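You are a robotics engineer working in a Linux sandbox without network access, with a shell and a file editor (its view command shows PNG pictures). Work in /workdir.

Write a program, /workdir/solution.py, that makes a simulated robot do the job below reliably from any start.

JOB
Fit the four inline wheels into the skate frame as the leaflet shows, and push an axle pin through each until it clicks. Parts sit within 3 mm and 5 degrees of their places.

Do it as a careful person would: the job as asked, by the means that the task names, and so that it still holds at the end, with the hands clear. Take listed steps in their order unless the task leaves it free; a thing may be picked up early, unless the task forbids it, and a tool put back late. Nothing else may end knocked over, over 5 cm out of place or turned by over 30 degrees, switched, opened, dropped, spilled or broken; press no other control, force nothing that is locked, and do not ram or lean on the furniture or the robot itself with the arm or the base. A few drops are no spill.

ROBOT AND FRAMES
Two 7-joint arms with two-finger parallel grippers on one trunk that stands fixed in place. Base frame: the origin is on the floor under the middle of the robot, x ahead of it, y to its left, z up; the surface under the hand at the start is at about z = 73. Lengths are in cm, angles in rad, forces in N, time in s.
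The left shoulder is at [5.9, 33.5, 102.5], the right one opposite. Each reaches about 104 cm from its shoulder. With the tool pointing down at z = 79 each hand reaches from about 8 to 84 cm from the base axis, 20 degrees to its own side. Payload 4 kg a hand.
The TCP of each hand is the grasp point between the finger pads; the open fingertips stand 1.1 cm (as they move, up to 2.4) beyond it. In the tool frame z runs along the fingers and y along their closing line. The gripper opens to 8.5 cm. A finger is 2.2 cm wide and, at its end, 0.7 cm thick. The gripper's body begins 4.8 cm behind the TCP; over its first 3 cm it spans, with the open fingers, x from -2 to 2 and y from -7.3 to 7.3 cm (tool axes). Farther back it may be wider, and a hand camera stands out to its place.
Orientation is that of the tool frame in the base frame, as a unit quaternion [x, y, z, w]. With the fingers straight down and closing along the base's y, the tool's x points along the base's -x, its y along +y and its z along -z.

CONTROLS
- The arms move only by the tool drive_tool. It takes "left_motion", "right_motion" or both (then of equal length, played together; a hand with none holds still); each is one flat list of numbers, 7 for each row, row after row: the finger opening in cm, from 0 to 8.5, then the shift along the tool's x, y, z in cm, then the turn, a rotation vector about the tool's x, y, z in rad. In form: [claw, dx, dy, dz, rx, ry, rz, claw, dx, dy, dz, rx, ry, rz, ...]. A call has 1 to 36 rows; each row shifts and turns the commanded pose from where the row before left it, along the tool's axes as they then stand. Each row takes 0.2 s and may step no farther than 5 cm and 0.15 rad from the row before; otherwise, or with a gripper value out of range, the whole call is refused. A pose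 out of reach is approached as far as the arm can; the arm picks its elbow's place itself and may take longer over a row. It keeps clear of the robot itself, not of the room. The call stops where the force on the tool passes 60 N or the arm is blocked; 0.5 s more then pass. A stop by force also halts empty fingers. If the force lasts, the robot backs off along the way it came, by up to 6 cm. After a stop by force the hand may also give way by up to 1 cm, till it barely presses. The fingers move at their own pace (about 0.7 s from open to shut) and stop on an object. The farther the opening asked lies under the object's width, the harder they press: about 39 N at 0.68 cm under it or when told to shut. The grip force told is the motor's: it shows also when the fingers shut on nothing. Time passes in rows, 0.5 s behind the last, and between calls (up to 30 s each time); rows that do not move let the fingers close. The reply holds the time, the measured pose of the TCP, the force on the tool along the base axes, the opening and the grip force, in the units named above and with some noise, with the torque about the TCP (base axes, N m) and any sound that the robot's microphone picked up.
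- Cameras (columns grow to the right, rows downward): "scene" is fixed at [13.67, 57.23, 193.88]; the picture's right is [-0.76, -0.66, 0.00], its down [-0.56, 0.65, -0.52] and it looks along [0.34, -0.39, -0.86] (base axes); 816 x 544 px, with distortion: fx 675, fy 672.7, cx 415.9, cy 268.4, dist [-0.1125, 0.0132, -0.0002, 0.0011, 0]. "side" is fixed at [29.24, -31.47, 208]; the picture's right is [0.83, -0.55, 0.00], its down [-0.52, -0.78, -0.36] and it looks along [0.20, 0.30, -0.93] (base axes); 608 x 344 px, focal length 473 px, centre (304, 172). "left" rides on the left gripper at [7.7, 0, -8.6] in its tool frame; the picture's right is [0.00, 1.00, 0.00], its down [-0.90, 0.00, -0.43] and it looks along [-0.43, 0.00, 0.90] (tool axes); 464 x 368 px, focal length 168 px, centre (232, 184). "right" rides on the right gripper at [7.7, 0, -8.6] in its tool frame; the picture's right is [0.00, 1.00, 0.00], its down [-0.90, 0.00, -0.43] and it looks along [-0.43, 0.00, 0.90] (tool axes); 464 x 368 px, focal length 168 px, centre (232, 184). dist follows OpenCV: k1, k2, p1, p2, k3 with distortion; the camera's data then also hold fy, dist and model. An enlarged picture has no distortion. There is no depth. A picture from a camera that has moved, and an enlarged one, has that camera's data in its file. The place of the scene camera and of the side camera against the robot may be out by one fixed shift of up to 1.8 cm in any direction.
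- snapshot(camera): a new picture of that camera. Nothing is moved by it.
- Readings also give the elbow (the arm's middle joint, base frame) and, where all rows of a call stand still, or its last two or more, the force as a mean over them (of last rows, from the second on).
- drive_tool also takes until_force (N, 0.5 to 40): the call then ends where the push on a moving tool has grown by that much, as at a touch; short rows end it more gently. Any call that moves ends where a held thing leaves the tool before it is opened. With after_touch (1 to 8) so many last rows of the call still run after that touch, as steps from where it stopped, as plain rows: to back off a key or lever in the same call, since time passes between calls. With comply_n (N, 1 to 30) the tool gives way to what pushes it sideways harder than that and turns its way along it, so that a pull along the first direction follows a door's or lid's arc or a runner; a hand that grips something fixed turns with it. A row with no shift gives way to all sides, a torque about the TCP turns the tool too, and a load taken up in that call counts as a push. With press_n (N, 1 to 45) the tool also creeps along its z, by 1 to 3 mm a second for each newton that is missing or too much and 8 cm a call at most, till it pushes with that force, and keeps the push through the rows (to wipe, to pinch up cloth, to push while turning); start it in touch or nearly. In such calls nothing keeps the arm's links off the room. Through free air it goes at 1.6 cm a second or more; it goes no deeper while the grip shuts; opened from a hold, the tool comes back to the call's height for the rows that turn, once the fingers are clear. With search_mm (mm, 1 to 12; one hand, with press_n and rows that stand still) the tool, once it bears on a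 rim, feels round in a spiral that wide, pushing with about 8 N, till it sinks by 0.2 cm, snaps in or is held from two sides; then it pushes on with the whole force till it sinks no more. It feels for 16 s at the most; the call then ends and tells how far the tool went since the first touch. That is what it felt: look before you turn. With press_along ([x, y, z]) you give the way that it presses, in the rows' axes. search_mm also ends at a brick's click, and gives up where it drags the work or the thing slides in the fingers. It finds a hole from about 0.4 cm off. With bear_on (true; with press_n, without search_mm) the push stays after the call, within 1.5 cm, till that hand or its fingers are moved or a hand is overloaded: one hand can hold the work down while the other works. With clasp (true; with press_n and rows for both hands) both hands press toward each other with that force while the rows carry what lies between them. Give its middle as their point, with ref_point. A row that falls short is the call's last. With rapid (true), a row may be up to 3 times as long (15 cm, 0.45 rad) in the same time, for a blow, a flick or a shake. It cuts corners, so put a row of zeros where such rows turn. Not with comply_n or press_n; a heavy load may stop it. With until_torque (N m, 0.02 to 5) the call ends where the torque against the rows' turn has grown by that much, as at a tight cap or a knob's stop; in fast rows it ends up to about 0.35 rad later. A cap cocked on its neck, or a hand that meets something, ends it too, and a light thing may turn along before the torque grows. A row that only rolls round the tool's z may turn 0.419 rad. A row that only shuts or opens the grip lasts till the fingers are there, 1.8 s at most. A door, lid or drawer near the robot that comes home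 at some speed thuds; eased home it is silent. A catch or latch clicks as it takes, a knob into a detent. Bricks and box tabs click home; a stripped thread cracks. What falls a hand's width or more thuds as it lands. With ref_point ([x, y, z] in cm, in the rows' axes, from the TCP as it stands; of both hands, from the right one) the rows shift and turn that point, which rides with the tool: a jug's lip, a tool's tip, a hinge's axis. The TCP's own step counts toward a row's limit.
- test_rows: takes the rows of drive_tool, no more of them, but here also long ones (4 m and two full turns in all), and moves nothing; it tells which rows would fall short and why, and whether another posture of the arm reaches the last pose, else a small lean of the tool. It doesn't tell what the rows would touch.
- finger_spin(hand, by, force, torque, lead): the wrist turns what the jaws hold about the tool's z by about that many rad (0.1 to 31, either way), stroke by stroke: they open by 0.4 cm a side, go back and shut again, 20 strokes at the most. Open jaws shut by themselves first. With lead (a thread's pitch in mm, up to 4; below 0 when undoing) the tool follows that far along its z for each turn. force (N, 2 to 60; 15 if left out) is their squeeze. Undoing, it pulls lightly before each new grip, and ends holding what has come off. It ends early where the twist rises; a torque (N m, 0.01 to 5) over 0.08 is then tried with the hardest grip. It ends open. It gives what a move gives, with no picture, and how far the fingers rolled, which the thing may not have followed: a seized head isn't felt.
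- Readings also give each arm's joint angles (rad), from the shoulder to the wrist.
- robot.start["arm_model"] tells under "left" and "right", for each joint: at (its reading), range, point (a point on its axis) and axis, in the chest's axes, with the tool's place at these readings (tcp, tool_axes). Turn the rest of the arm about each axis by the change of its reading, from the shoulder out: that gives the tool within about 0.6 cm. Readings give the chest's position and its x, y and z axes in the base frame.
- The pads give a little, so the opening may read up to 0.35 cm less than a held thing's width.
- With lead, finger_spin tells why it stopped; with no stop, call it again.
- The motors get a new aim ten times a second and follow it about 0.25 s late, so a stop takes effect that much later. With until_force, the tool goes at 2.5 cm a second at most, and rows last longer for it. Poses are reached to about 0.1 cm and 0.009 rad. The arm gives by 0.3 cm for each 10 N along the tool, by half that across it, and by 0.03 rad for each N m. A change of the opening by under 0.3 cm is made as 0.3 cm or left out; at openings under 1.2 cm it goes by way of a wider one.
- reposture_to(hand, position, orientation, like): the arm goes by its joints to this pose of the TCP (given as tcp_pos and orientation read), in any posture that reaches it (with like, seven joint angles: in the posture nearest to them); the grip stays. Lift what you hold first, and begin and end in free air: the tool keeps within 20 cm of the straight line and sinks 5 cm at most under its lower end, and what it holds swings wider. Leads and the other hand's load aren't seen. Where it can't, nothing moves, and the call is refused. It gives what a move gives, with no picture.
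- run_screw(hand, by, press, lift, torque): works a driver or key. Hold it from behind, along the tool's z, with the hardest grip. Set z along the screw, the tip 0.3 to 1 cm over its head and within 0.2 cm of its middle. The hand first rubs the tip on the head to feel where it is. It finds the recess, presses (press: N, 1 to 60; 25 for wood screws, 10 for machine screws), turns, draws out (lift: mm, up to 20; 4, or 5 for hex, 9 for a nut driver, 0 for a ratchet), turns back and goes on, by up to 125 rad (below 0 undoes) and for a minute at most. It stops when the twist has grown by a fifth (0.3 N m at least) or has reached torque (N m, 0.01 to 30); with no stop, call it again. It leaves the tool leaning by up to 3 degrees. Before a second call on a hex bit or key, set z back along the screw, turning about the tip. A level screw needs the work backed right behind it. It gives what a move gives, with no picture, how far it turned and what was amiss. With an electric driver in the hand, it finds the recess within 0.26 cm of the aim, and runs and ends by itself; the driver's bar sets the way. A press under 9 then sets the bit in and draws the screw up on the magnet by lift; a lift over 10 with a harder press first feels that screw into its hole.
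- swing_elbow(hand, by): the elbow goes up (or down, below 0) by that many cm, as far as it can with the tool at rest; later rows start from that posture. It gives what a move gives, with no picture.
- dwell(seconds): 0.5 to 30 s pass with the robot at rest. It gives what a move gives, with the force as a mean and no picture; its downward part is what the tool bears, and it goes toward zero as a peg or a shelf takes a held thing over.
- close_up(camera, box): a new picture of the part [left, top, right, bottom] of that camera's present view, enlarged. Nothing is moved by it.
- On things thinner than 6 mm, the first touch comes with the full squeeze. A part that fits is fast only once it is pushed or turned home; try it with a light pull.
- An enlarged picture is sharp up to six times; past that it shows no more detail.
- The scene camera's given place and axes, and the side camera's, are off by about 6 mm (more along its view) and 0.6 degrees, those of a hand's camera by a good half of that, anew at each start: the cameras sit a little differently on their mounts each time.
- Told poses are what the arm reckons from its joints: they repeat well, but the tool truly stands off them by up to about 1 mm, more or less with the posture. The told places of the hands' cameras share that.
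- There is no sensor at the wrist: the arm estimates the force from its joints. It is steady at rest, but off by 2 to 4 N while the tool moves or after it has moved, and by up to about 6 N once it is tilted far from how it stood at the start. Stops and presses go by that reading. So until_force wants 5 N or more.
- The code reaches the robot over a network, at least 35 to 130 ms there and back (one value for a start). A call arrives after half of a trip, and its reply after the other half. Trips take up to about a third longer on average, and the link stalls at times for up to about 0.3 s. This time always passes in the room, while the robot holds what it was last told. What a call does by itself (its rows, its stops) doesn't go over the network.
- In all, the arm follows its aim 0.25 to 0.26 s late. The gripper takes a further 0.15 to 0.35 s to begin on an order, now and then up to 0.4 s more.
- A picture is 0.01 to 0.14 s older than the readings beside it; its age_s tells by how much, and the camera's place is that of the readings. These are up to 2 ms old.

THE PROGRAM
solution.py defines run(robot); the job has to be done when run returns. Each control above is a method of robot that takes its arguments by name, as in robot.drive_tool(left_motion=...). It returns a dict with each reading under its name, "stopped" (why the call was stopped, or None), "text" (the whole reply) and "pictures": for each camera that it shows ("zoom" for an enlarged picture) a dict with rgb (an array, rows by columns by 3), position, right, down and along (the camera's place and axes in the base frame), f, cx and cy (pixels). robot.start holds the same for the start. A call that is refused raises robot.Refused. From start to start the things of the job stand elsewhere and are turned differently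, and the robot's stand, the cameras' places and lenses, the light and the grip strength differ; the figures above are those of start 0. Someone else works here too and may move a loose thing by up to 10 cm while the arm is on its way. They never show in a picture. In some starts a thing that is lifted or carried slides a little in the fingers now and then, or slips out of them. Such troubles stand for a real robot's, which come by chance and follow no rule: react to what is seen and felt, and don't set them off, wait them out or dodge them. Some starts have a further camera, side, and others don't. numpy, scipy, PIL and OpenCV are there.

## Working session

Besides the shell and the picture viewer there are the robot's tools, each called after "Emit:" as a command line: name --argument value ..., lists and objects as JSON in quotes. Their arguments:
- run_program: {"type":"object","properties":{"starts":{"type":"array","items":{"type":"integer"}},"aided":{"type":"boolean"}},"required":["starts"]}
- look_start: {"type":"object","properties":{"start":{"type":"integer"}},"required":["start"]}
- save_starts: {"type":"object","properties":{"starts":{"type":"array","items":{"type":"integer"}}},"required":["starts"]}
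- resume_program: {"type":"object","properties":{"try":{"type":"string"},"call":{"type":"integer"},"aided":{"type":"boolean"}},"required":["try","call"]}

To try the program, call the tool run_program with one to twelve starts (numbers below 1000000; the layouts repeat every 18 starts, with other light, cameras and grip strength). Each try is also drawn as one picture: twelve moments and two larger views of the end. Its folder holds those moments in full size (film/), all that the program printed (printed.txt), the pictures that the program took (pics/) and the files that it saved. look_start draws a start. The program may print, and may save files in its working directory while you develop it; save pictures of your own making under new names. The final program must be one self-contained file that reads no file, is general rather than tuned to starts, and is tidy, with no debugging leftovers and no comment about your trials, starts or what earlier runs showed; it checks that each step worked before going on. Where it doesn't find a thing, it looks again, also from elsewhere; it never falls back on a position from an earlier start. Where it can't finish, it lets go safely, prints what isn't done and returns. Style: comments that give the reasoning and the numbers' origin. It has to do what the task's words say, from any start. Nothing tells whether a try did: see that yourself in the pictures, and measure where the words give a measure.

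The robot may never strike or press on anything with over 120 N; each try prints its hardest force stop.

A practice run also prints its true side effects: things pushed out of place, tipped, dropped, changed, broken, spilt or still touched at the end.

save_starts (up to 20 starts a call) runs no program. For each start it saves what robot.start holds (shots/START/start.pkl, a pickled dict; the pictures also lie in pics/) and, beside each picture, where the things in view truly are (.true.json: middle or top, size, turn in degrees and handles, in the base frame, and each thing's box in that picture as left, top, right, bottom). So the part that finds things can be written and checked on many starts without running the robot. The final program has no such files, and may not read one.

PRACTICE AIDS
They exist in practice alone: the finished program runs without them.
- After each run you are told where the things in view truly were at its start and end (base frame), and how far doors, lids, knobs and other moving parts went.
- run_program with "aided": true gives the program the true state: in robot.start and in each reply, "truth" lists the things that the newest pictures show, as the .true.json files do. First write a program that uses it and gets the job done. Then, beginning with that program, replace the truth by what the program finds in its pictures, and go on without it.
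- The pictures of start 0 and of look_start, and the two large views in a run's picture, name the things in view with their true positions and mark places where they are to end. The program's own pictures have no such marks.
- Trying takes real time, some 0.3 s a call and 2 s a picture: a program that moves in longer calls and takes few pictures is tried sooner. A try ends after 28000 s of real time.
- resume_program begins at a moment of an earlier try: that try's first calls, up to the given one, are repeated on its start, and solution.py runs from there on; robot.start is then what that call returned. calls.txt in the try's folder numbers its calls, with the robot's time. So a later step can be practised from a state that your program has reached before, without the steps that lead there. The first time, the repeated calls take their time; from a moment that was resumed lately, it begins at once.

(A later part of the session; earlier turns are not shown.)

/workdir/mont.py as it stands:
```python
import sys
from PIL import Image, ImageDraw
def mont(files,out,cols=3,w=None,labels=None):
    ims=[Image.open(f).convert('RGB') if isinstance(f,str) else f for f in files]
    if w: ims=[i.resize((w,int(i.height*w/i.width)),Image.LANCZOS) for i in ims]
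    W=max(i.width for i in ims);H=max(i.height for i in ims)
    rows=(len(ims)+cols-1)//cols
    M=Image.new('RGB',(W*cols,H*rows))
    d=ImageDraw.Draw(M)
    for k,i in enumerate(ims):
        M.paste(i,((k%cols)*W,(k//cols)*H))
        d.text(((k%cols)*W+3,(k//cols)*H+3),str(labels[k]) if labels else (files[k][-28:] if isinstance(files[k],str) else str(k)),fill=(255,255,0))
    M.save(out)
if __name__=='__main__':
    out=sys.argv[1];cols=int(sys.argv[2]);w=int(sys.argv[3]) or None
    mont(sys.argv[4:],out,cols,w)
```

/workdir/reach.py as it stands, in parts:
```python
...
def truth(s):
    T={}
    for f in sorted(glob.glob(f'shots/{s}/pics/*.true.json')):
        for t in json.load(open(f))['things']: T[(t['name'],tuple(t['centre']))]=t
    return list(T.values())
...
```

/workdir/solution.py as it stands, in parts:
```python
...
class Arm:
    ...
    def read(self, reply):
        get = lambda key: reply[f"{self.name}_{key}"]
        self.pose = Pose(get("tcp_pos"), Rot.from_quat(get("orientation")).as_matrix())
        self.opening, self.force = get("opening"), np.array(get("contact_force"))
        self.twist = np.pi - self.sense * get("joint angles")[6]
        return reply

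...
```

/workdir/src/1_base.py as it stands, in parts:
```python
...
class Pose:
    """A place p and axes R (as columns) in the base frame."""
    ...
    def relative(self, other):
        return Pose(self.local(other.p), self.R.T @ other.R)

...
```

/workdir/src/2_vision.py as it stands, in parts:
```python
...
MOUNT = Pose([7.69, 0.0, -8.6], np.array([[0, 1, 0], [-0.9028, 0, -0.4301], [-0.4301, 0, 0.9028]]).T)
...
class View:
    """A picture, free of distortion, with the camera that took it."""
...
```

View /workdir/v/a.png

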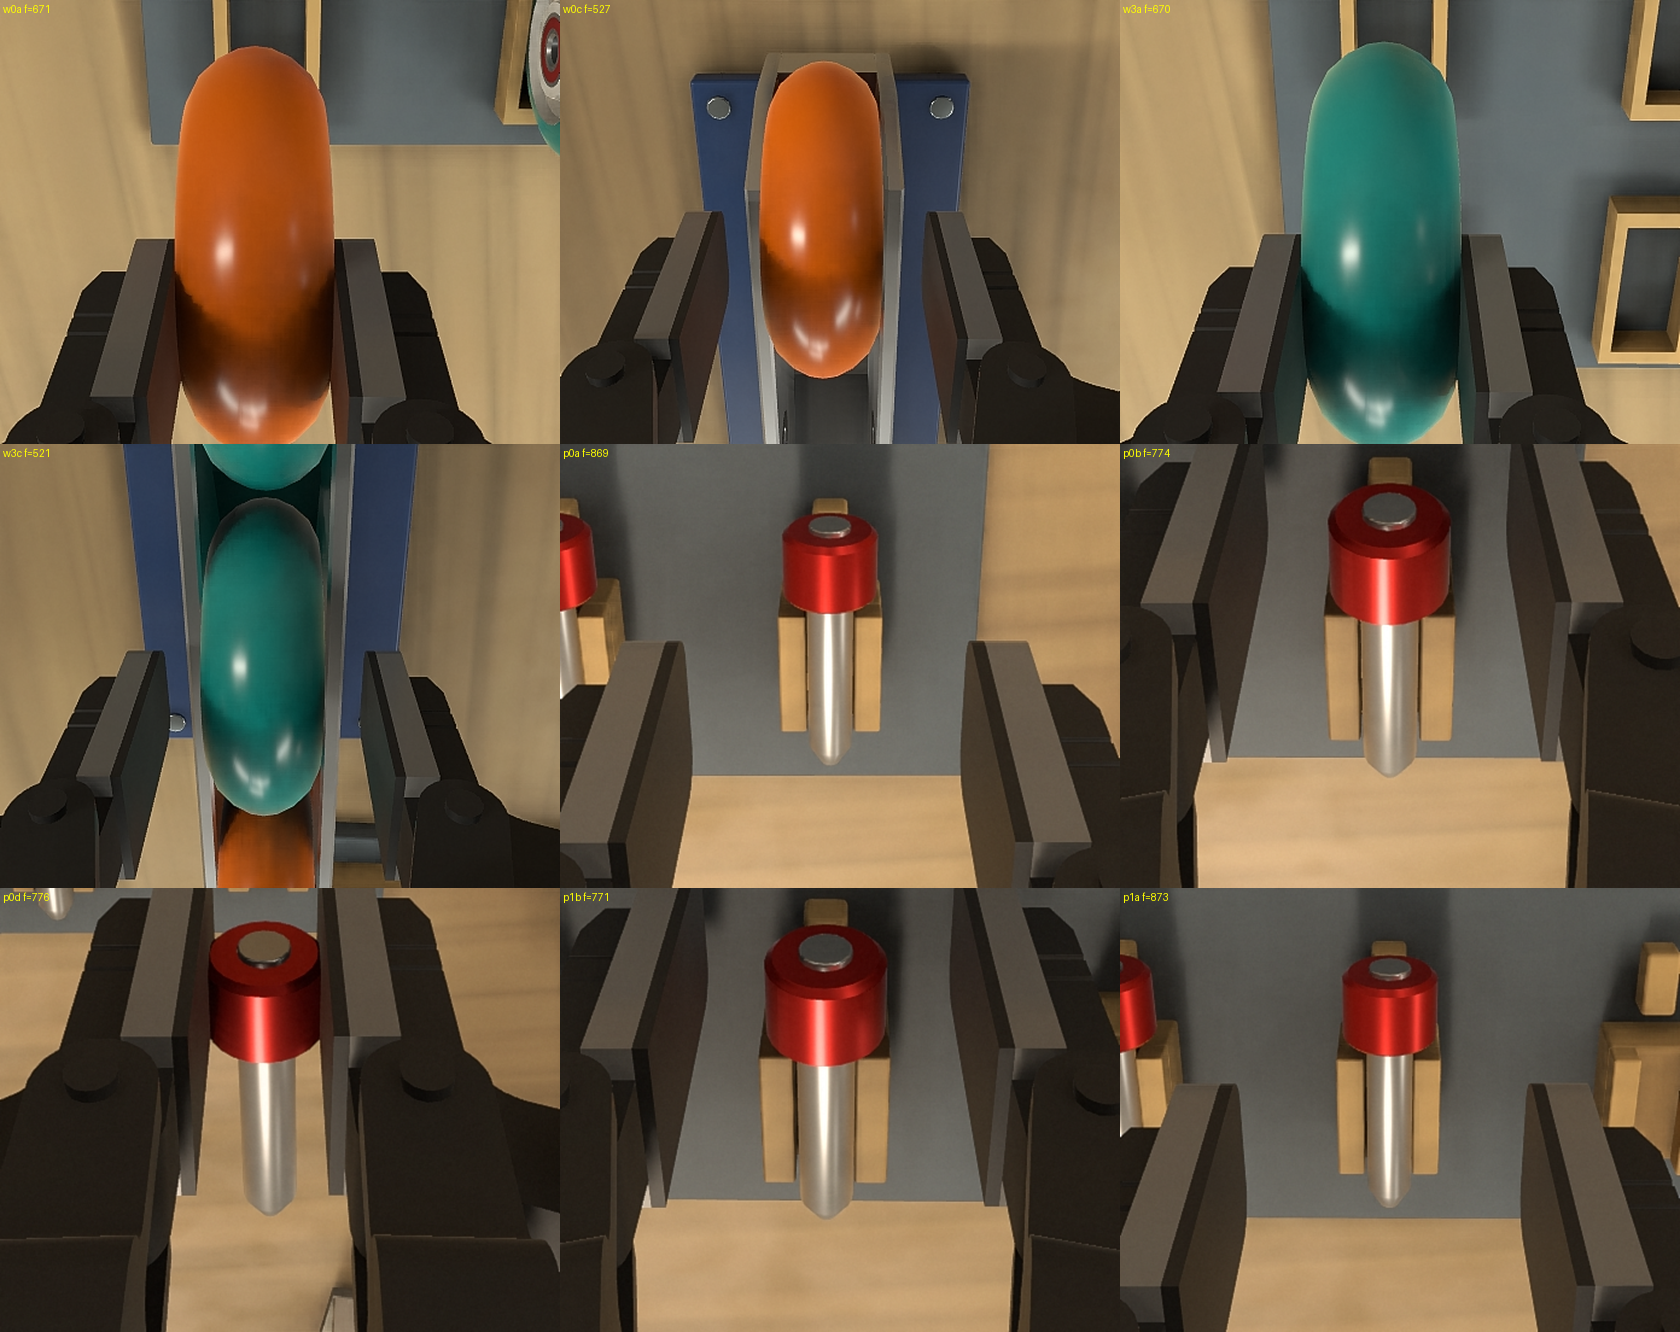

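```bash
cd /workdir && python3 - <<'E'
import pickle,numpy as np
from PIL import Image
from mont import mont
import glob
sel=['004_start9/p0e','004_start9/p0f','004_start9/p0g','004_start9/p1e','004_start9/p1f','004_start9/p1g','011_start9/a','011_start9/c','011_start9/e']
ims=[];lab=[]
for n in sel:
    try:
        p=pickle.load(open(f'runs/{n}.pkl','rb'));ims.append(Image.fromarray(np.uint8(p['rgb'])));lab.append(n+' f=%d'%p['f'])
    except Exception as e: print(e)
mont(ims,'v/a.png',3,520,lab)
E
tail -50 runs/004_start9/solution.py; echo ------; tail -42 runs/011_start9/solution.py; echo -----; head -c 3500 runs/011_start9/printed.txt
```

```text
    b=Bot(robot)
    T=robot.start['truth']
    c=np.array([61.53,9.67,80.62]);yaw=np.radians(86.5)
    a=np.array([np.cos(yaw),np.sin(yaw),0]);n=np.array([-a[1],a[0],0])
    if n[0]<0: n=-n
    ny=np.arctan2(n[1],n[0])
    b.move('right',[45,-35,100],down(0))
    ws=[t for t in T if 'orange' in t['name']]+[t for t in T if 'teal' in t['name']]
    for i,(w,k) in enumerate(zip(ws,[0,3,1,2])):
        p=np.array(w['centre']);wy=pick(np.radians(w['yaw']),np.pi/2)
        b.move('left',p+[0,0,12],down(wy),claw=5)
        b.move('left',p+[0,0,3.7],down(wy),step=2)
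        b.move('left',claw=0)
        b.move('left',p+[0,0,14],down(wy),step=2)
        b.look('left',p+[0,0,10.3],5,f'w{i}a')
        h=c+a*7.6*(k-1.5);fy=pick(yaw,np.pi/2)
        b.move('left',h+[0,0,11],down(fy))
        b.look('left',h+[0,0,3],7,f'w{i}b')
        b.move('left',h+[0,0,4.5],down(fy),step=1)
        r=b.move('left',h+[0,0,3.3],down(fy),step=.2,until_force=6)
        print(r['text'].split('\n')[-1])
        r=b.move('left',claw=4)
        b.look('left',h+[0,0,1],6,f'w{i}c')
        b.move('left',h+[0,0,12],down(fy))
    b.move('left',[45,35,100],down(0))
    pins=[t for t in T if t['name']=='axle pin']
    for i,w in enumerate(pins[:2]):
        p=np.array(w['centre']);py=np.radians(w['yaw'])+np.pi/2
        d=np.array([np.cos(py),np.sin(py),0])
        g=p-d*(1.05+1.1+.15)+[0,0,1.4]
        b.move('right',g+[0,0,6],down(py),claw=3.4)
        b.look('right',p,5,f'p{i}a')
        b.move('right',g,down(py),step=1)
        b.look('right',p,4,f'p{i}b')
        b.move('right',claw=0)
        b.look('right',p,4,f'p{i}c')
        b.move('right',g+[0,0,8],down(py),step=2)
        b.look('right',p+[0,0,8],4,f'p{i}d')
        h=c+a*7.6*(i-1.5)-1.7*n+[0,0,1.4]
        b.move('right',h-n*(4.65+2),down(ny))
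        b.move('right',h-n*(4.65+.3),down(ny),step=.5)
        b.look('right',h-[0,0,1.4]-n*2,4,f'p{i}e')
        for x in (3.8,3,2.2,1.7,1.4,1.1,.8):
            r=b.move('right',h-n*x,down(ny),step=.2,until_force=15)
            print([l for l in r['text'].split('\n') if 'joint' not in l and 'chest' not in l and not l.startswith('left')],[k for k in r if not k.startswith(('left','right'))])
            rr=robot.snapshot(camera='scene');print([(t['name'],t['centre'],t['yaw'],t['tilt']) for t in rr['truth'] if 'frame' in t['name'] or t['centre'][2]>79])
        b.look('right',h-[0,0,1.4]-n*1,4,f'p{i}f')
        b.move('right',claw=3.4)
        b.move('right',h-n*3+[0,0,8],down(ny))
        b.look('right',h-[0,0,1.4],5,f'p{i}g')
------
        x=d@[0,1,0];y=d@[-.903,0,-.43];z=d@[-.43,0,.903]
        u=232+168*x/z;v=184+168*y/z;w=168*half/z
        box=[max(0,u-w),max(0,v-w*.79),min(464,u+w),min(368,v+w*.79)]
        r=s.r.close_up(camera=h,box=[float(b) for b in box])
        print(name,r['text'],box,r['pictures']['zoom']['f'])
        save(r['pictures']['zoom'],name)
        return r['pictures']['zoom']
    def snap(s,cam,name):
        r=s.r.snapshot(camera=cam); save(r['pictures'][cam],name); return r['pictures'][cam]
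def extra(r):
    x=[l for l in r['text'].split('\n') if not l.startswith(('t:','chest','left_','right_','left joints','right joints'))]
    if x: print('   EXTRA',x,[k for k in r if not k.startswith(('left_','right_')) and k not in ('stopped', 'text', 't', 'chest position', 'chest axes', 'truth', 'pictures')])
def tr(robot):
    rr=robot.snapshot(camera='scene');print('   ',[(t['name'][:8],t['centre'],t['yaw'],t['tilt']) for t in rr['truth'] if 'frame' in t['name'] or (t['centre'][2]>79 and 'pin' in t['name'])])
def run(robot):
    b=Bot(robot); b.claw['right']=0;b.claw['left']=4
    r=b.upd(robot.drive_tool(right_motion=[0,.5,0,0,0,0,0, 3,0,0,0,0,0,0,3,0,0,0,0,0,0,3,0,0,0,0,0,0,3,0,0,0,0,0,0,3,1,0,0,0,0,0,3,0,0,-4,0,0,0,3,0,0,-4,0,0,0]));b.claw['right']=3
    tr(robot)
    h0=np.array([58.9,-1.6,80.6]);yaw=np.radians(81.6)
    a=np.array([np.cos(yaw),np.sin(yaw),0]);n=np.array([-a[1],a[0],0]) # push direction (-x)
    h=h0+a*1.4
    R=down(yaw-np.pi)
    b.move('right',h+[0,0,10]-n*1.4,R,claw=7.5)
    b.move('right',h+[0,0,10]-n*1.4,R,claw=7.5)
    b.move('right',h+[0,0,1.2]-n*1.4,R,step=1)
    b.look('right',h,4,'a')
    for cl in (6.3,6.0,5.7,5.4,5.1,4.8,4.5,4.2,3.8,0):
        o=max(4.5,min(cl,b.last['right_opening']))
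        r=b.move('right',h+[0,0,1.2]-n*(o/2-1.6),R,claw=cl,still=3);tr(robot)
    b.look('right',h,4,'c')
    b.move('right',claw=7)
    b.move('right',h+[0,0,10]-n*.8,R,claw=7)
    b.move('right',h+[0,0,10]-n*.8-a*9,R,claw=7)
    b.look('right',h,4,'e')
    tr(robot)
    b.move('right',[60,-10,100],down(-.2))
    b.move('right',[72,4,98],down(-.24,0.3))
    b.snap('right','l0')
    for i,(dy,dz) in enumerate([(13,5),(13,-5),(0,-5),(0,5),(-13,5),(-13,-5)]):
        q=np.array([91,8,86.3])+dy*np.array([.24,.97,0])+dz*np.array([.5,-.1,.86])
        b.move('right',q+[-16,4,9]-np.array([0,max(0,dy*.5),0]),down(-.24,0.2))
        b.look('right',q,7.5,f'l{i+1}')
-----
    [('skate fr', [60.5, 9.5, 77.4], 82.0, 0), ('axle pin', [60.8, -1.8, 80.7], 84.0, 89)]
right t 116.2 to [60.49 -0.42 90.6 ] err [ 0.08  0.05 -0.07] rot [ 0.0056 -0.0004  0.0037] F [3.2, -1.6, -0.7] open 7.56 0.0 stop None []
right t 117.1 to [60.49 -0.42 90.6 ] err [-0.02  0.06 -0.03] rot [ 0.0002  0.0028 -0.0006] F [0.8, -0.5, 1.4] open 7.56 0.1 stop None []
right t 119.6 to [60.49 -0.42 81.8 ] err [-0.03 -0.15  0.08] rot [-0.0074 -0.0037  0.0009] F [1.2, 0.0, 0.9] open 7.56 0.1 stop None []
a 4.20 times; it has an f, cx and cy of its own [np.float64(157.38551838327606), np.float64(175.71916265488233), np.float64(267.95169880779787), np.float64(263.0664451902545)] 705.2
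right t 121.1 to [60.64 -0.44 81.8 ] err [-0.02  0.04 -0.01] rot [ 0.0015  0.0013 -0.0006] F [-0.3, 0.3, 0.2] open 6.37 0.8 stop None []
    [('skate fr', [60.5, 9.5, 77.4], 82.0, 0), ('axle pin', [60.8, -1.8, 80.7], 84.0, 89)]
right t 122.6 to [60.49 -0.42 81.8 ] err [-0.07  0.04  0.05] rot [ 0.0002  0.0028 -0.0006] F [-1.7, 1.5, 0.1] open 6.0 1.7 stop None []
    [('skate fr', [60.5, 9.5, 77.4], 82.0, 0), ('axle pin', [60.8, -1.8, 80.7], 84.0, 89)]
right t 124.1 to [60.34 -0.4  81.8 ] err [ 0.04 -0.04  0.04] rot [-0.0002 -0.0028  0.0009] F [-1.8, 0.5, 1.4] open 5.93 6.0 stop None []
    [('skate fr', [60.5, 9.5, 77.4], 82.0, 0), ('axle pin', [60.8, -1.8, 80.7], 84.0, 89)]
right t 125.5 to [60.19 -0.38 81.8 ] err [ 0.18 -0.06  0.04] rot [0.0002 0.0028 0.0022] F [2.6, -1.9, 2.2] open 5.87 15.1 stop None []
    [('skate fr', [60.5, 9.5, 77.4], 82.0, 0), ('axle pin', [60.8, -1.8, 80.7], 84.0, 90)]
right t 127.7 to [60.04 -0.35 81.8 ] err [ 0.2  -0.1   0.07] rot [ 0.0067 -0.0047 -0.0019] F [5.5, -1.6, 3.1] open 5.72 18.5 stop None []
    [('skate fr', [60.5, 9.5, 77.4], 82.0, 0), ('axle pin', [60.6, -1.8, 80.7], 84.0, 90)]
right t 129.7 to [59.9  -0.33 81.8 ] err [ 0.15 -0.07  0.08] rot [-0.0076 -0.0065 -0.0006] F [8.0, -1.8, 3.7] open 5.32 15.0 stop None []
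    [('skate fr', [60.5, 9.5, 77.4], 82.0, 0), ('axle pin', [60.2, -1.8, 80.7], 83.0, 90)]
right t 131.2 to [59.75 -0.31 81.8 ] err [ 0.08 -0.08  0.12] rot [ 0.0067 -0.0047 -0.0019] F [8.8, -4.0, 6.0] open 4.88 12.4 stop None []
    [('skate fr', [60.5, 9.5, 77.4], 82.0, 0), ('axle pin', [59.8, -1.7, 80.6], 83.0, 91)]
right t 133.2 to [59.75 -0.31 81.8 ] err [ 0.01 -0.06  0.14] rot [-0.0028  0.0002 -0.0019] F [7.4, -4.6, 6.5] open 4.71 15.7 stop None []
    [('skate fr', [60.5, 9.5, 77.4], 82.0, 0), ('axle pin', [59.6, -1.7, 80.6], 83.0, 91)]
right t 134.6 to [59.75 -0.31 81.8 ] err [-0.01 -0.05  0.15] rot [-0.0056  0.0004 -0.0019] F [5.9, -5.9, 10.1] open 4.67 28.7 stop None []
    [('skate fr', [60.5, 9.5, 77.4], 82.0, 0), ('axle pin', [59.6, -1.7, 80.6], 83.0, 91)]
right t 136.1 to [59.75 -0.31 81.8 ] err [-0.02 -0.05  0.15] rot [-0.0056  0.0004 -0.0019] F [5.4, -6.4, 11.5] open 4.64 28.5 stop None []
    [('skate fr', [60.5, 9.5, 77.4], 82.0, 0), ('axle pin', [59.6, -1.7, 80.6], 83.0, 91)]
c 4.24 times; it has an f, cx and cy of its own [np.float64(168.46204249065235), np.float64(176.63520914958508), np.float64(277.9956173388576), np.float64(263.16673327966726)] 712.2
   EXTRA ['heard: snap'] ["right joints allow a turn about the tool's z of", 'heard']
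right t 137.9 to [59.73 -0.36 81.95] err [-0.04  0.01 -0.02] rot [0. 0. 0.] F [0.9, -0.8, 0.1] open 7.05 0.1 stop None []
right t 139.1 to [59.9  -0.33 90.6 ] err [-0.38  0.4  -0.73] rot [0.0091 0.0078 0.0065] F [1.2, -0.9, -0.5] open 7.05 0.0 stop None []
right 
```

View /workdir/v/a.png

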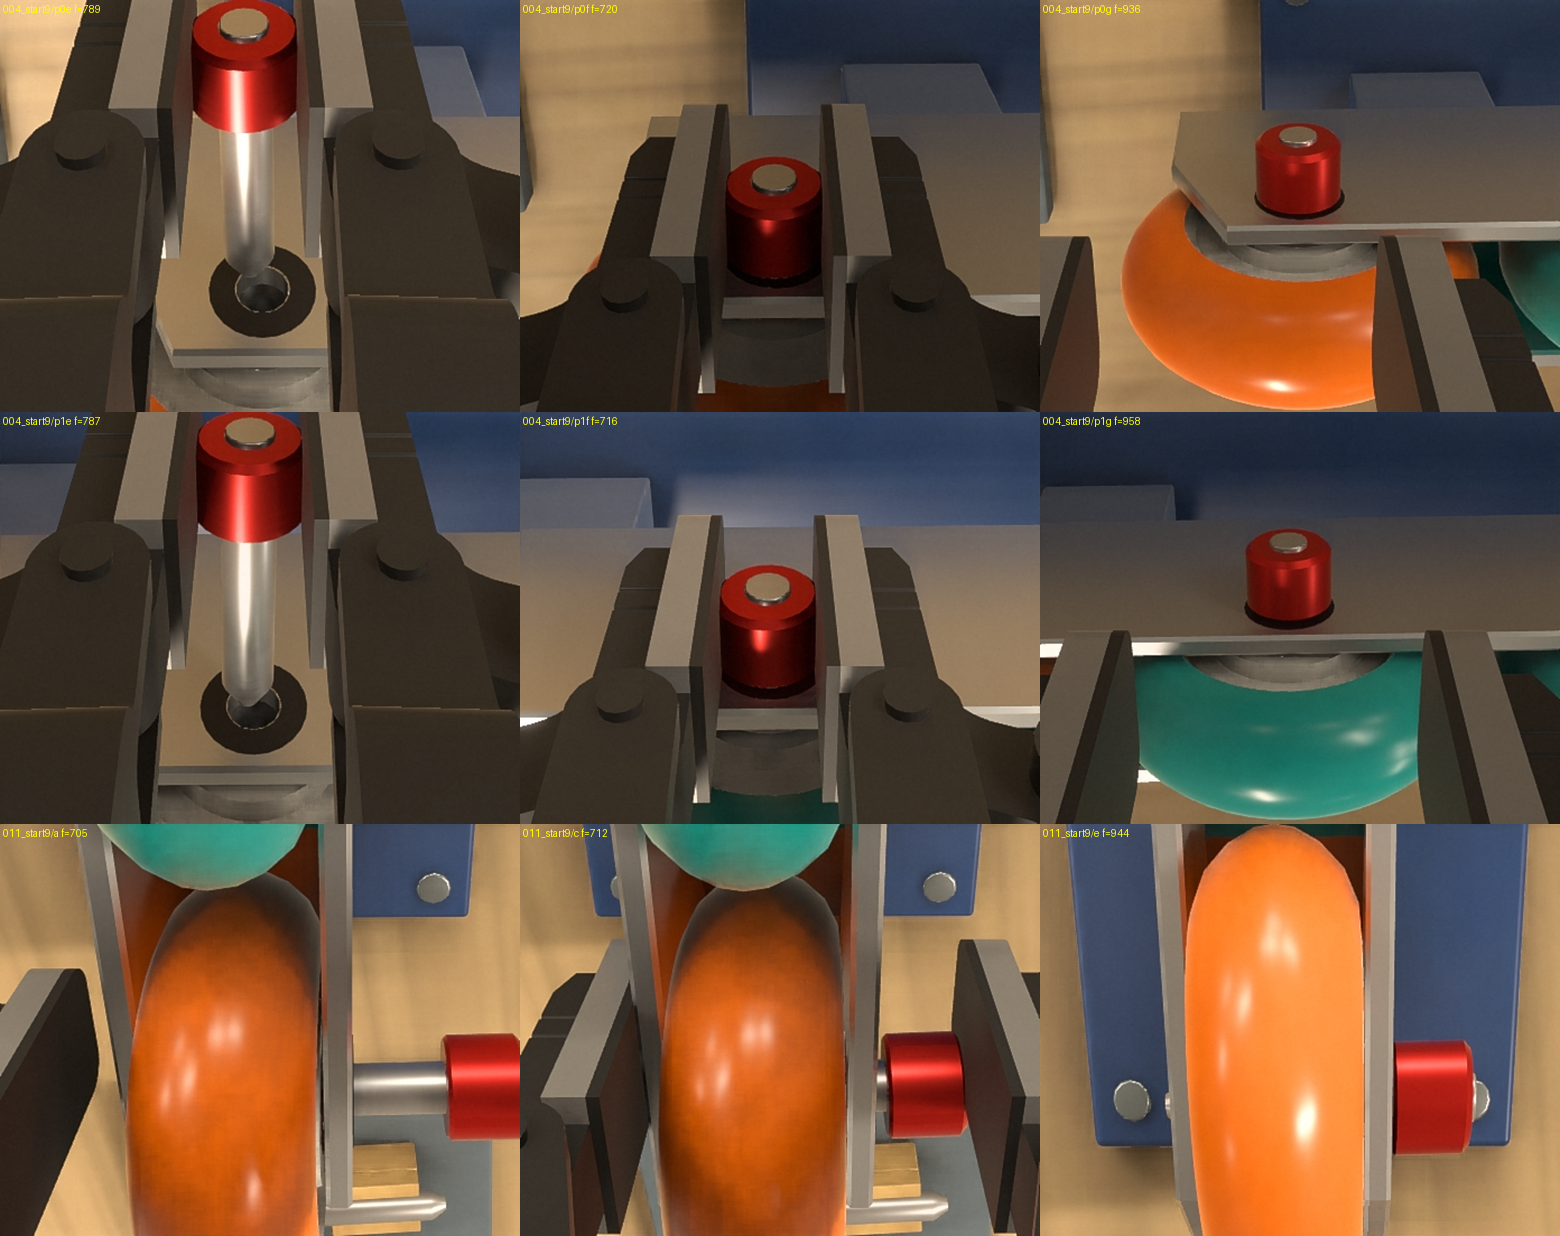

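```bash
cd /workdir && tail -22 runs/010_start9/solution.py; head -c 4200 runs/010_start9/printed.txt; echo; echo; tail -16 runs/009_start9/solution.py; head -c 3000 runs/009_start9/printed.txt
```

```text
def tr(robot):
    rr=robot.snapshot(camera='scene');print('   ',[(t['name'][:8],t['centre'],t['yaw'],t['tilt']) for t in rr['truth'] if 'frame' in t['name'] or (t['centre'][2]>79 and 'pin' in t['name'])])
def run(robot):
    b=Bot(robot); b.claw['right']=0;b.claw['left']=4
    r=b.upd(robot.drive_tool(right_motion=[0,.5,0,0,0,0,0, 3,0,0,0,0,0,0,3,0,0,0,0,0,0,3,0,0,0,0,0,0,3,0,0,0,0,0,0,3,1,0,0,0,0,0,3,0,0,-4,0,0,0,3,0,0,-4,0,0,0]));b.claw['right']=3
    tr(robot)
    h0=np.array([58.9,-1.6,80.6]);yaw=np.radians(81.6)
    a=np.array([np.cos(yaw),np.sin(yaw),0]);n=np.array([-a[1],a[0],0]) # push direction (-x)
    h=h0+a*1.4
    R=down(yaw-np.pi)
    b.move('right',h+[0,0,10]-n*1.4,R,claw=7.5)
    b.move('right',h+[0,0,10]-n*1.4,R,claw=7.5)
    b.move('right',h+[0,0,1.2]-n*1.4,R,step=1)
    b.look('right',h,4,'a')
    for cl in (6.3,6.0,5.7,5.4,5.1,4.8,4.5,4.2,3.8,0):
        o=max(4.5,min(cl,b.last['right_opening']))
        r=b.move('right',h+[0,0,1.2]-n*(o/2-1.6),R,claw=cl,still=3);extra(r);tr(robot)
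    b.look('right',h,4,'c')
    b.move('right',claw=7)
    b.move('right',h+[0,0,10]-n*.8,R,claw=7)
    b.move('right',h+[0,0,10]-n*.8-a*9,R,claw=7)
    b.look('right',h,4,'e')
    [('skate fr', [60.5, 9.5, 77.4], 82.0, 0), ('axle pin', [60.8, -1.8, 80.7], 84.0, 89)]
right t 116.2 to [60.49 -0.42 90.6 ] err [0.09 0.04 0.01] rot [ 0.0024 -0.0059 -0.0006] F [1.7, -1.0, -0.3] open 7.56 0.1 stop None []
right t 117.0 to [60.49 -0.42 90.6 ] err [ 0.01 -0.02 -0.03] rot [-0.0028  0.0002 -0.0006] F [2.5, -0.3, 0.4] open 7.56 0.2 stop None []
right t 119.3 to [60.49 -0.42 81.8 ] err [-0.1   0.02  0.01] rot [-0.0026  0.003  -0.0006] F [1.5, -0.7, 0.9] open 7.56 0.2 stop None []
a 4.20 times; it has an f, cx and cy of its own [np.float64(158.91803671016697), np.float64(178.13614451189162), np.float64(269.3232138053724), np.float64(265.3562344171039)] 706.4
right t 120.9 to [60.64 -0.44 81.8 ] err [-0.03  0.04  0.  ] rot [ 0.0069 -0.0019  0.0065] F [-0.5, -1.2, -0.2] open 6.37 0.4 stop None []
    [('skate fr', [60.5, 9.5, 77.4], 82.0, 0), ('axle pin', [60.8, -1.8, 80.7], 84.0, 89)]
right t 122.4 to [60.49 -0.42 81.8 ] err [-0.05  0.04  0.04] rot [-0.0011  0.0043 -0.0006] F [-1.8, -0.1, 1.6] open 6.04 1.9 stop None []
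    [('skate fr', [60.5, 9.5, 77.4], 82.0, 0), ('axle pin', [60.8, -1.8, 80.7], 84.0, 89)]
right t 123.8 to [60.34 -0.4  81.8 ] err [ 0.06 -0.05 -0.02] rot [ 0.0004  0.0056 -0.0006] F [-1.3, 0.9, 1.3] open 5.93 5.8 stop None []
    [('skate fr', [60.5, 9.5, 77.4], 82.0, 0), ('axle pin', [60.8, -1.8, 80.7], 84.0, 89)]
right t 125.3 to [60.19 -0.38 81.8 ] err [ 0.17 -0.07  0.01] rot [ 0.0011 -0.0043 -0.0006] F [3.3, 0.8, 0.0] open 5.87 15.4 stop None []
    [('skate fr', [60.5, 9.5, 77.4], 82.0, 0), ('axle pin', [60.8, -1.8, 80.7], 84.0, 89)]
right t 127.5 to [60.04 -0.35 81.8 ] err [ 0.21 -0.07  0.01] rot [ 0.0024 -0.0058 -0.0019] F [6.4, 0.7, 0.4] open 5.68 18.5 stop None []
    [('skate fr', [60.5, 9.5, 77.4], 82.0, 0), ('axle pin', [60.6, -1.8, 80.7], 83.0, 89)]
right t 128.9 to [59.9  -0.33 81.8 ] err [ 0.12 -0.08  0.09] rot [-0.0045 -0.0039  0.0009] F [7.7, -1.0, 1.1] open 5.24 12.2 stop None []
    [('skate fr', [60.5, 9.5, 77.4], 82.0, 0), ('axle pin', [60.2, -1.8, 80.7], 83.0, 89)]
right t 130.4 to [59.75 -0.31 81.8 ] err [-0.05 -0.08  0.11] rot [ 0.0002  0.0028 -0.0035] F [6.0, -1.4, 1.8] open 4.71 8.2 stop None []
    [('skate fr', [60.5, 9.5, 77.4], 81.0, 0), ('axle pin', [59.6, -1.7, 80.6], 82.0, 91)]
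right t 131.9 to [59.75 -0.31 81.8 ] err [-0.07 -0.07  0.08] rot [-0.003  -0.0026 -0.0006] F [4.6, -3.2, 3.7] open 4.71 15.2 stop None []
    [('skate fr', [60.5, 9.5, 77.4], 81.0, 0), ('axle pin', [59.6, -1.7, 80.6], 83.0, 91)]
right t 133.4 to [59.75 -0.31 81.8 ] err [-0.09 -0.07  0.08] rot [-0.0015 -0.0013 -0.0006] F [2.3, -4.9, 5.8] open 4.67 29.1 stop None []
    [('skate fr', [60.5, 9.5, 77.4], 81.0, 0), ('axle pin', [59.5, -1.7, 80.6], 83.0, 91)]
right t 134.9 to [59.75 -0.31 81.8 ] err [-0.1  -0.06  0.08] rot [-0.0028  0.0002 -0.0006] F [0.3, -6.3, 7.5] open 4.67 28.8 stop None []
    [('skate fr', [60.5, 9.5, 77.4], 81.0, 0), ('axle pin', [59.5, -1.7, 80.6], 83.0, 91)]
c 4.21 times; it has an f, cx and cy of its own [np.float64(169.1672615915489), np.float64(176.77580890262269), np.float64(279.33766416516846), np.float64(263.8104269357822)] 708.4
right t 137.4 to [59.65 -0.37 81.88] err [-0.09  0.01  0.03] rot [-0.0026  0.003  -0.    ] F [2.4, -1.1, -0.7] open 6.99 0.1 stop None []
right t 138.6 to [59.9  -0.33 90.6 ] err [-0.1   0.32 -0.5 ] rot [0.0045 0.0039 0.0065] F [1.2, -0.2, -0.8] open 6.99 0.0 stop None []
right t 140.0 to [58.58 -9.24 90.6 ] err [0.06 0.08 0.  ] rot [ 0.0074  0.0037 -0.0006] F [1.5, 0.3, 0.1] open 6.99 0.0 stop None []
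e 5.65 times; it has an f, cx and cy of its own [np.float64(182.65373476387344), np.float64(58.48158965147659), np.float64(264.8078826054929), np.float64(123.38336644635598)] 950.0


    b.move('right',g+[0,0,14],down(py),step=2)
    b.move('right',[62,-10,92],down(py-1.5),step=2)
    n=-n;ny=ny-np.pi
    h=c+a*7.5*(0-1.5)-1.6*n+[0,0,1.4]
    b.move('right',h-n*(4.8+2)+[0,0,10],down(ny))
    b.move('right',h-n*(4.8+2),down(ny))
    b.move('right',h-n*(4.8+.3),down(ny),step=.5)
    if np.linalg.norm(b.pose('right')[0]-h+n*5.1)>1: return
    b.look('right',h-[0,0,1.4]-n*2,4,f'pe')
    r=b.move('right',h-n*2.2,down(ny),step=.2,until_force=12);extra(r);tr(robot)
    for i in range(14):
        r=b.upd(robot.drive_tool(right_motion=[0,-.15,0,0,0,0,0, 0,0,0,0,0,0,0]))
        print(r['right_tcp_pos'],r['right_contact_force'],r['right_opening'],r['stopped']);extra(r)
        if r['right_contact_force'][0]>14: break
    tr(robot)
    b.look('right',h-[0,0,1.4]-n*1,4,f'pf')
right t 77.4 to [ 56.26 -20.13  88.7 ] err [-0.01 -0.01 -0.07] rot [-0.0021 -0.0019  0.0038] F [0.9, -0.5, 1.2] open 3.36 0.0 stop None []
right t 80.4 to [ 56.26 -20.13  76.7 ] err [0.   0.01 0.09] rot [ 0.      0.     -0.0022] F [0.5, -0.7, 1.0] open 3.36 0.1 stop None []
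right t 81.7 to [ 56.26 -20.12  76.79] err [ 0.   -0.01  0.03] rot [-0.0001 -0.002  -0.    ] F [0.6, -1.0, 1.1] open 1.6 31.0 stop None []
right t 83.7 to [ 56.26 -20.13  90.7 ] err [-0.01 -0.07 -0.04] rot [ 0.0061  0.0038 -0.0022] F [1.9, 0.4, 0.1] open 1.6 30.8 stop None []
right t 86.7 to [ 62. -10.  92.] err [-0.06  0.05 -0.12] rot [-0.0014  0.0014  0.0061] F [0.5, -1.4, -0.3] open 1.6 30.5 stop None []
right t 90.0 to [69.23 -2.07 92.02] err [ 0.12 -0.06  0.01] rot [-0.0061 -0.0018 -0.003 ] F [0.0, -1.5, -0.7] open 1.6 30.7 stop None []
right t 91.4 to [69.23 -2.07 82.02] err [0.   0.07 0.02] rot [ 0.006  -0.0002 -0.0009] F [0.4, -0.4, 0.8] open 1.6 30.8 stop None []
right t 92.8 to [67.53 -1.97 82.02] err [ 0.01 -0.01  0.01] rot [-0.0061 -0.0018 -0.001 ] F [1.7, -0.4, -0.3] open 1.6 30.7 stop None []
pe 4.72 times; it has an f, cx and cy of its own [np.float64(182.6803304036753), np.float64(212.27589324898594), np.float64(280.9083629631023), np.float64(289.8760389709333)] 794.2
right t 96.6 to [64.64 -1.79 82.02] err [ 0.44 -0.09  0.21] rot [ 0.0018 -0.0061 -0.005 ] F [7.9, 0.4, 0.2] open 1.6 31.4 stop None []
    [('skate fr', [61.3, 9.7, 77.4], 85.0, 0), ('axle pin', [62.7, -1.7, 80.7], 86.0, 89)]
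[64.87, -1.86, 82.23] [8.0, 0.3, 0.7] 1.6 None
[64.82, -1.87, 82.25] [9.3, 0.8, 0.5] 1.6 None
[64.67, -1.88, 82.27] [9.7, 0.6, -0.1] 1.6 None
[64.54, -1.88, 82.29] [10.4, 0.6, 1.0] 1.6 None
[64.4, -1.92, 82.29] [10.5, -0.1, 0.1] 1.6 None
[64.33, -1.9, 82.27] [11.1, 0.2, 0.4] 1.6 None
[64.14, -1.93, 82.29] [10.4, 0.2, 0.5] 1.6 None
[63.98, -1.93, 82.29] [10.2, -0.9, 0.4] 1.6 None
[63.79, -1.97, 82.28] [10.7, -1.0, 0.5] 1.6 None
[63.68, -1.99, 82.29] [11.2, -0.7, 0.5] 1.6 None
[63.51, -2.0, 82.28] [10.5, -1.8, -0.2] 1.6 None
[63.36, -2.04, 82.27] [9.0, -1.5, 0.3] 1.6 None
[63.33, -2.04, 82.27] [10.9, -1.1, 0.2] 1.6 None
[63.17, -2.05, 82.24] [11.5, -1.9, 0.1] 1.6 None
    [('skate fr', [60.5, 9.5, 77.4], 82.0, 0), ('axle pin', [60.8, -1.8, 80.7], 84.0, 89)]
pf 4.30 times; it has an f, cx and cy of its own [np.float64(173.20982207576498), np.float64(173.0666334478885), np.float64(281.23140262107097), np.float64(258.4036820786803)] 722.1
```

```bash
cd /workdir && python3 reach.py; python3 - <<'E'
import pickle,numpy as np
from reach import truth
lf=pickle.load(open('v/leaf.pkl','rb'))
for s in range(18):
    T=truth(s);g=lambda n:[t for t in T if t['name']==n][0]
    print(s,'frame',g('skate frame')['centre'][:2],g('skate frame')['yaw'],'wb',g('skate wheel board')['centre'][:2],g('skate wheel board')['yaw'],'pb',g('axle pin board')['centre'][:2],g('axle pin board')['yaw'],'leaf',np.round(lf[s][:2]),round(np.degrees(lf[s][2])),len(T))
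E
```

```text
 0 |L wh  0  0  0  0 sl 20  5  0  0 pin 15 20 25 30 roll 20  5  0  0 pit  x  x  0  0|R wh  x 50  x 30 sl 45 30 20  5 pin  0  0  0  0 roll  x  x 40 25 pit  x 40 25 15
 1 |L wh  0  0  0  0 sl  0  0  0  0 pin  0  x  x  x roll  0  0  0  0 pit  0  0  0  0|R wh  x 30 50 15 sl  0  0  0  0 pin  0  0  0  0 roll  0  0  0  0 pit  0  0  0  0
 2 |L wh  0  0  0  0 sl  0  0  0  0 pin 15 30 50  x roll  5  0  0  0 pit  5  0  0  0|R wh  x  x  x 35 sl  0  0  0 10 pin  0  0  0  0 roll  0  0  5 20 pit  0  0  5 25
 3 |L wh  0  0  0  0 sl  0  0  0  0 pin 20 30  x  x roll  5  0  0  0 pit 10  0  0  0|R wh 45 35 25 15 sl  0  0  0  0 pin  0  0  0  0 roll 20 10  0  0 pit  5  5  0  0
 4 |L wh  0  0  0  0 sl  0  0  0  0 pin  0  0  0 10 roll  0  0  0  0 pit  0  0  0  0|R wh 45 35 25 20 sl 10  0  0  0 pin  0  0  0  0 roll 15  5  0  0 pit 30  5  0  0
 5 |L wh  0  0  0  0 sl  0  0  0  0 pin  5 10 10 15 roll  0  0  0  0 pit  0  0  0  0|R wh  x 45  x 25 sl 25 15  0  0 pin  0  0  0  0 roll 50 35 20 10 pit 35 20 10  5
 6 |L wh  0  0  0  0 sl  0  0 10 25 pin  x  x  x  x roll  0  5 15 30 pit  0  5  x  x|R wh 45 20 30  5 sl  0  0  0 10 pin  0  0  0  0 roll  0  0  0  5 pit  0  0  0  5
 7 |L wh  0  0  0  0 sl  0  0  0  5 pin  0  x  x  x roll  0  0  0  5 pit  0  0  0  x|R wh  x 35 35 15 sl  0  0  5 20 pin  0  0  0  0 roll  0  0  0  5 pit  0  0  0  5
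 8 |L wh  0  0  0  0 sl 20  5  0  0 pin  x  x  x  x roll  0  0  0  0 pit  0  0  0  0|R wh 15 10  0  0 sl  0  0  0  0 pin  0  0  0  0 roll  0  0  0  0 pit  0  0  0  0
 9 |L wh  0  0  0  0 sl  0  0  0  0 pin  0  0 10 20 roll  5  0  0  0 pit  5  0  0  0|R wh 50 35 30 20 sl  0  0 10 20 pin  0  0  0  0 roll  0 10 25 40 pit  0 10 20 35
10 |L wh  0  0  0  0 sl 30 20  5  0 pin  x  x  x  x roll  x 45 30 15 pit 45 30 15 10|R wh 30 25 15  5 sl  0  0  0  0 pin  0  0  0  0 roll  0  0 10 20 pit  0  0  5 10
11 |L wh  0  0  0  0 sl  0  0 15 25 pin 20 25 40  x roll  0  5 15 30 pit  0  5  x  x|R wh 35 30 15 10 sl  0  5 20 30 pin  0  0  0  0 roll  0  0 10 20 pit  0  0 10 35
12 |L wh  0  0  0  0 sl  x  x  x  x pin 35 50  x  x roll  x  x  x  x pit 35 30 25 20|R wh  x 30 40 10 sl  0  0 15 25 pin  0  0  0  0 roll  5 20 30 45 pit  5 10 25 40
13 |L wh  0  0  0  0 sl  0  0  0 10 pin 35  x  x  x roll  0  0  0 10 pit  0  0  0  x|R wh 20  5  5  0 sl  0  0  0  0 pin  0  0  0  0 roll  0  0  0  0 pit  0  0  0  0
14 |L wh  0  0  0  0 sl  0  0  0  0 pin  0 10 25 45 roll  0  0  0  0 pit  0  0  0  0|R wh  x 35 35 20 sl  5  0  0  0 pin  0  0  0  0 roll  0  0  0  0 pit  0  0  0  0
15 |L wh  0  0  0  0 sl  5  0  0  0 pin 15 25 45  x roll  0  0  0  0 pit  0  0  0  0|R wh 50 40 30 20 sl 30 20  5  0 pin  0  0  0  0 roll 50 30 20  5 pit  x 45 20  5
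16 |L wh  0  0  0  0 sl  0  0  0  0 pin  0  0  5 15 roll  0  0  0  0 pit  0  0  0  0|R wh  x 50 50 30 sl 30 15  5  0 pin  0  0  0  0 roll 30 15  0  0 pit  x  x  0  0
17 |L wh  0  0  0  0 sl  0  0  0  0 pin 15 20 25 30 roll 30 15  5  0 pit 10  5  5  0|R wh  x 40 40 20 sl  0  0  5 15 pin  0  0  0  0 roll  0  5 15 30 pit  0  5 15 35
0 frame [71.1, 9.9] 165.0 wb [65.2, 34.0] -91.0 pb [59.8, -27.9] -112.0 leaf [92.  9.] -3 11
1 frame [53.9, 4.2] -41.0 wb [53.0, 33.3] -74.0 pb [51.4, -28.8] -57.0 leaf [85. -1.] 17 11
2 frame [59.0, 3.7] 78.0 wb [67.2, 32.7] -86.0 pb [63.3, -25.5] -86.0 leaf [93.  2.] -10 11
3 frame [57.3, 4.4] 136.0 wb [59.2, 33.2] -104.0 pb [63.2, -26.7] -86.0 leaf [85. 10.] 4 11
4 frame [55.6, 6.7] -170.0 wb [57.1, 35.8] -104.0 pb [52.0, -16.8] -91.0 leaf [80.  2.] -3 11
5 frame [58.0, 15.9] 170.0 wb [56.5, 38.0] -81.0 pb [57.9, -21.6] -116.0 leaf [86. 13.] -7 11
6 frame [66.1, -5.8] -14.0 wb [61.9, 22.5] -88.0 pb [69.4, -31.6] -73.0 leaf [91. -6.] 17 11
7 frame [61.3, 8.7] -21.0 wb [55.5, 35.1] -89.0 pb [55.8, -24.1] -58.0 leaf [85. -1.] -7 11
8 frame [58.0, -12.4] -161.0 wb [52.6, 21.9] -110.0 pb [58.5, -40.7] -74.0 leaf [ 83. -16.] 3 11
9 frame [61.5, 9.7] 87.0 wb [55.2, 37.7] -97.0 pb [57.7, -17.8] -94.0 leaf [82. 11.] -13 11
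10 frame [65.7, -10.3] 91.0 wb [65.2, 19.6] -114.0 pb [59.7, -40.0] -88.0 leaf [ 91. -16.] 17 11
11 frame [71.5, 2.0] -14.0 wb [63.9, 24.5] -115.0 pb [57.5, -32.3] -102.0 leaf [91.  7.] 5 11
12 frame [72.0, -5.5] 75.0 wb [66.0, 21.3] -88.0 pb [63.0, -37.3] -105.0 leaf [90. -8.] -18 11
13 frame [54.5, -7.3] -52.0 wb [53.4, 19.6] -89.0 pb [60.7, -34.3] -88.0 leaf [79.  6.] -10 12
14 frame [50.0, 9.7] -109.0 wb [52.5, 38.1] -85.0 pb [54.6, -25.6] -89.0 leaf [84.  0.] -17 11
15 frame [63.0, 16.0] -176.0 wb [56.8, 37.0] -98.0 pb [65.0, -22.8] -84.0 leaf [88.  4.] -18 11
16 frame [62.4, 16.4] -127.0 wb [53.6, 44.0] -87.0 pb [56.4, -18.7] -102.0 leaf [81. 20.] -3 11
17 frame [63.6, 3.8] 78.0 wb [59.3, 33.5] -89.0 pb [64.8, -24.2] -111.0 leaf [81. 11.] 0 11
```

```bash
cd /workdir && ls runs/014_start12/pics runs/011_start9/pics | head -40; df -h . | tail -1; python3 - <<'E'
exec(open('src/1_base.py').read());exec(open('src/2_vision.py').read())
import pickle
for s in range(0,18,3):
    st=pickle.load(open(f'shots/{s}/start.pkl','rb'))
    for h in('left','right'):
        T=Pose(st[h+'_tcp_pos'],Rot.from_quat(st[h+'_orientation']).as_matrix());m=T.relative(View(st['pictures'][h]).pose)
        print(s,h,m.p.round(3),Rot.from_matrix(MOUNT.R.T@m.R).as_rotvec().round(4),st['pictures'][h]['f'],st[h+'_tcp_pos'],st[h+'_joint angles'][6],list(st['pictures']))
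print(st['arm_model']['left']['range'])
E
```

```text
runs/011_start9/pics:
100_zoom.json
100_zoom.png
102_scene.json
102_scene.png
107_zoom.json
107_zoom.png
109_scene.json
109_scene.png
111_scene.json
111_scene.png
113_scene.json
113_scene.png
115_scene.json
115_scene.png
117_scene.json
117_scene.png
119_scene.json
119_scene.png
121_scene.json
121_scene.png
123_scene.json
123_scene.png
125_scene.json
125_scene.png
127_scene.json
127_scene.png
128_zoom.json
128_zoom.png
132_zoom.json
132_zoom.png
133_scene.json
133_scene.png
136_right.json
136_right.png
138_zoom.json
138_zoom.png
141_zoom.json
141_zoom.png
143_zoom.json
/dev/vda        252G  1.8G   80G   3% /
0 left [ 7.73  -0.013 -8.65 ] [ 0.     -0.0002 -0.0001] 168.1 [48.94, 23.56, 102.86] 2.765 ['scene', 'right', 'left', 'side']
0 right [ 7.64  0.04 -8.56] [ 0.0007 -0.001   0.001 ] 168.1 [50.51, -19.99, 99.45] 2.48 ['scene', 'right', 'left', 'side']
3 left [ 7.713 -0.062 -8.655] [0.0027 0.001  0.0008] 168.1 [48.59, 24.43, 107.1] 2.665 ['scene', 'right', 'left', 'side']
3 right [ 7.7   0.05 -8.58] [ 0.0015  0.0008 -0.0003] 168.1 [43.66, -14.45, 107.39] 2.48 ['scene', 'right', 'left', 'side']
6 left [ 7.7  -0.02 -8.65] [-0.0001 -0.0012 -0.0011] 168.1 [50.54, 19.91, 100.4] 2.608 ['scene', 'right', 'left', 'side']
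6 right [ 7.673  0.078 -8.566] [-0.0011 -0.0002  0.0009] 168.1 [54.94, -30.32, 99.54] 2.604 ['scene', 'right', 'left', 'side']
9 left [ 7.69  -0.035 -8.66 ] [-0.0014 -0.0004  0.002 ] 168.1 [50.87, 35.85, 100.73] 2.709 ['scene', 'right', 'left', 'side']
9 right [ 7.73e+00  5.00e-03 -8.56e+00] [-0.0008 -0.0008  0.0017] 168.1 [51.89, -16.07, 99.45] 2.491 ['scene', 'right', 'left', 'side']
12 left [ 7.66  0.01 -8.64] [-0.0011  0.0006 -0.0011] 168.1 [45.22, 8.35, 107.45] 2.457 ['scene', 'right', 'left', 'side']
12 right [ 7.673 -0.035 -8.595] [-0.0002 -0.0005 -0.0002] 168.1 [52.86, -36.96, 100.32] -2.634 ['scene', 'right', 'left', 'side']
15 left [ 7.723  0.01  -8.655] [ 0.0021 -0.0012  0.0007] 168.1 [47.64, 26.22, 102.63] 2.534 ['scene', 'right', 'left', 'side']
15 right [ 7.66  0.03 -8.58] [ 0.0001 -0.0021  0.0015] 168.1 [44.87, -10.22, 106.42] 2.464 ['scene', 'right', 'left', 'side']
[[-3.05433, 3.05433], [-2.19911, 2.19911], [-3.05433, 3.05433], [0.03491, 2.53073], [-3.05433, 3.05433], [-2.04204, 2.04204], [-3.05433, 3.05433]]
```

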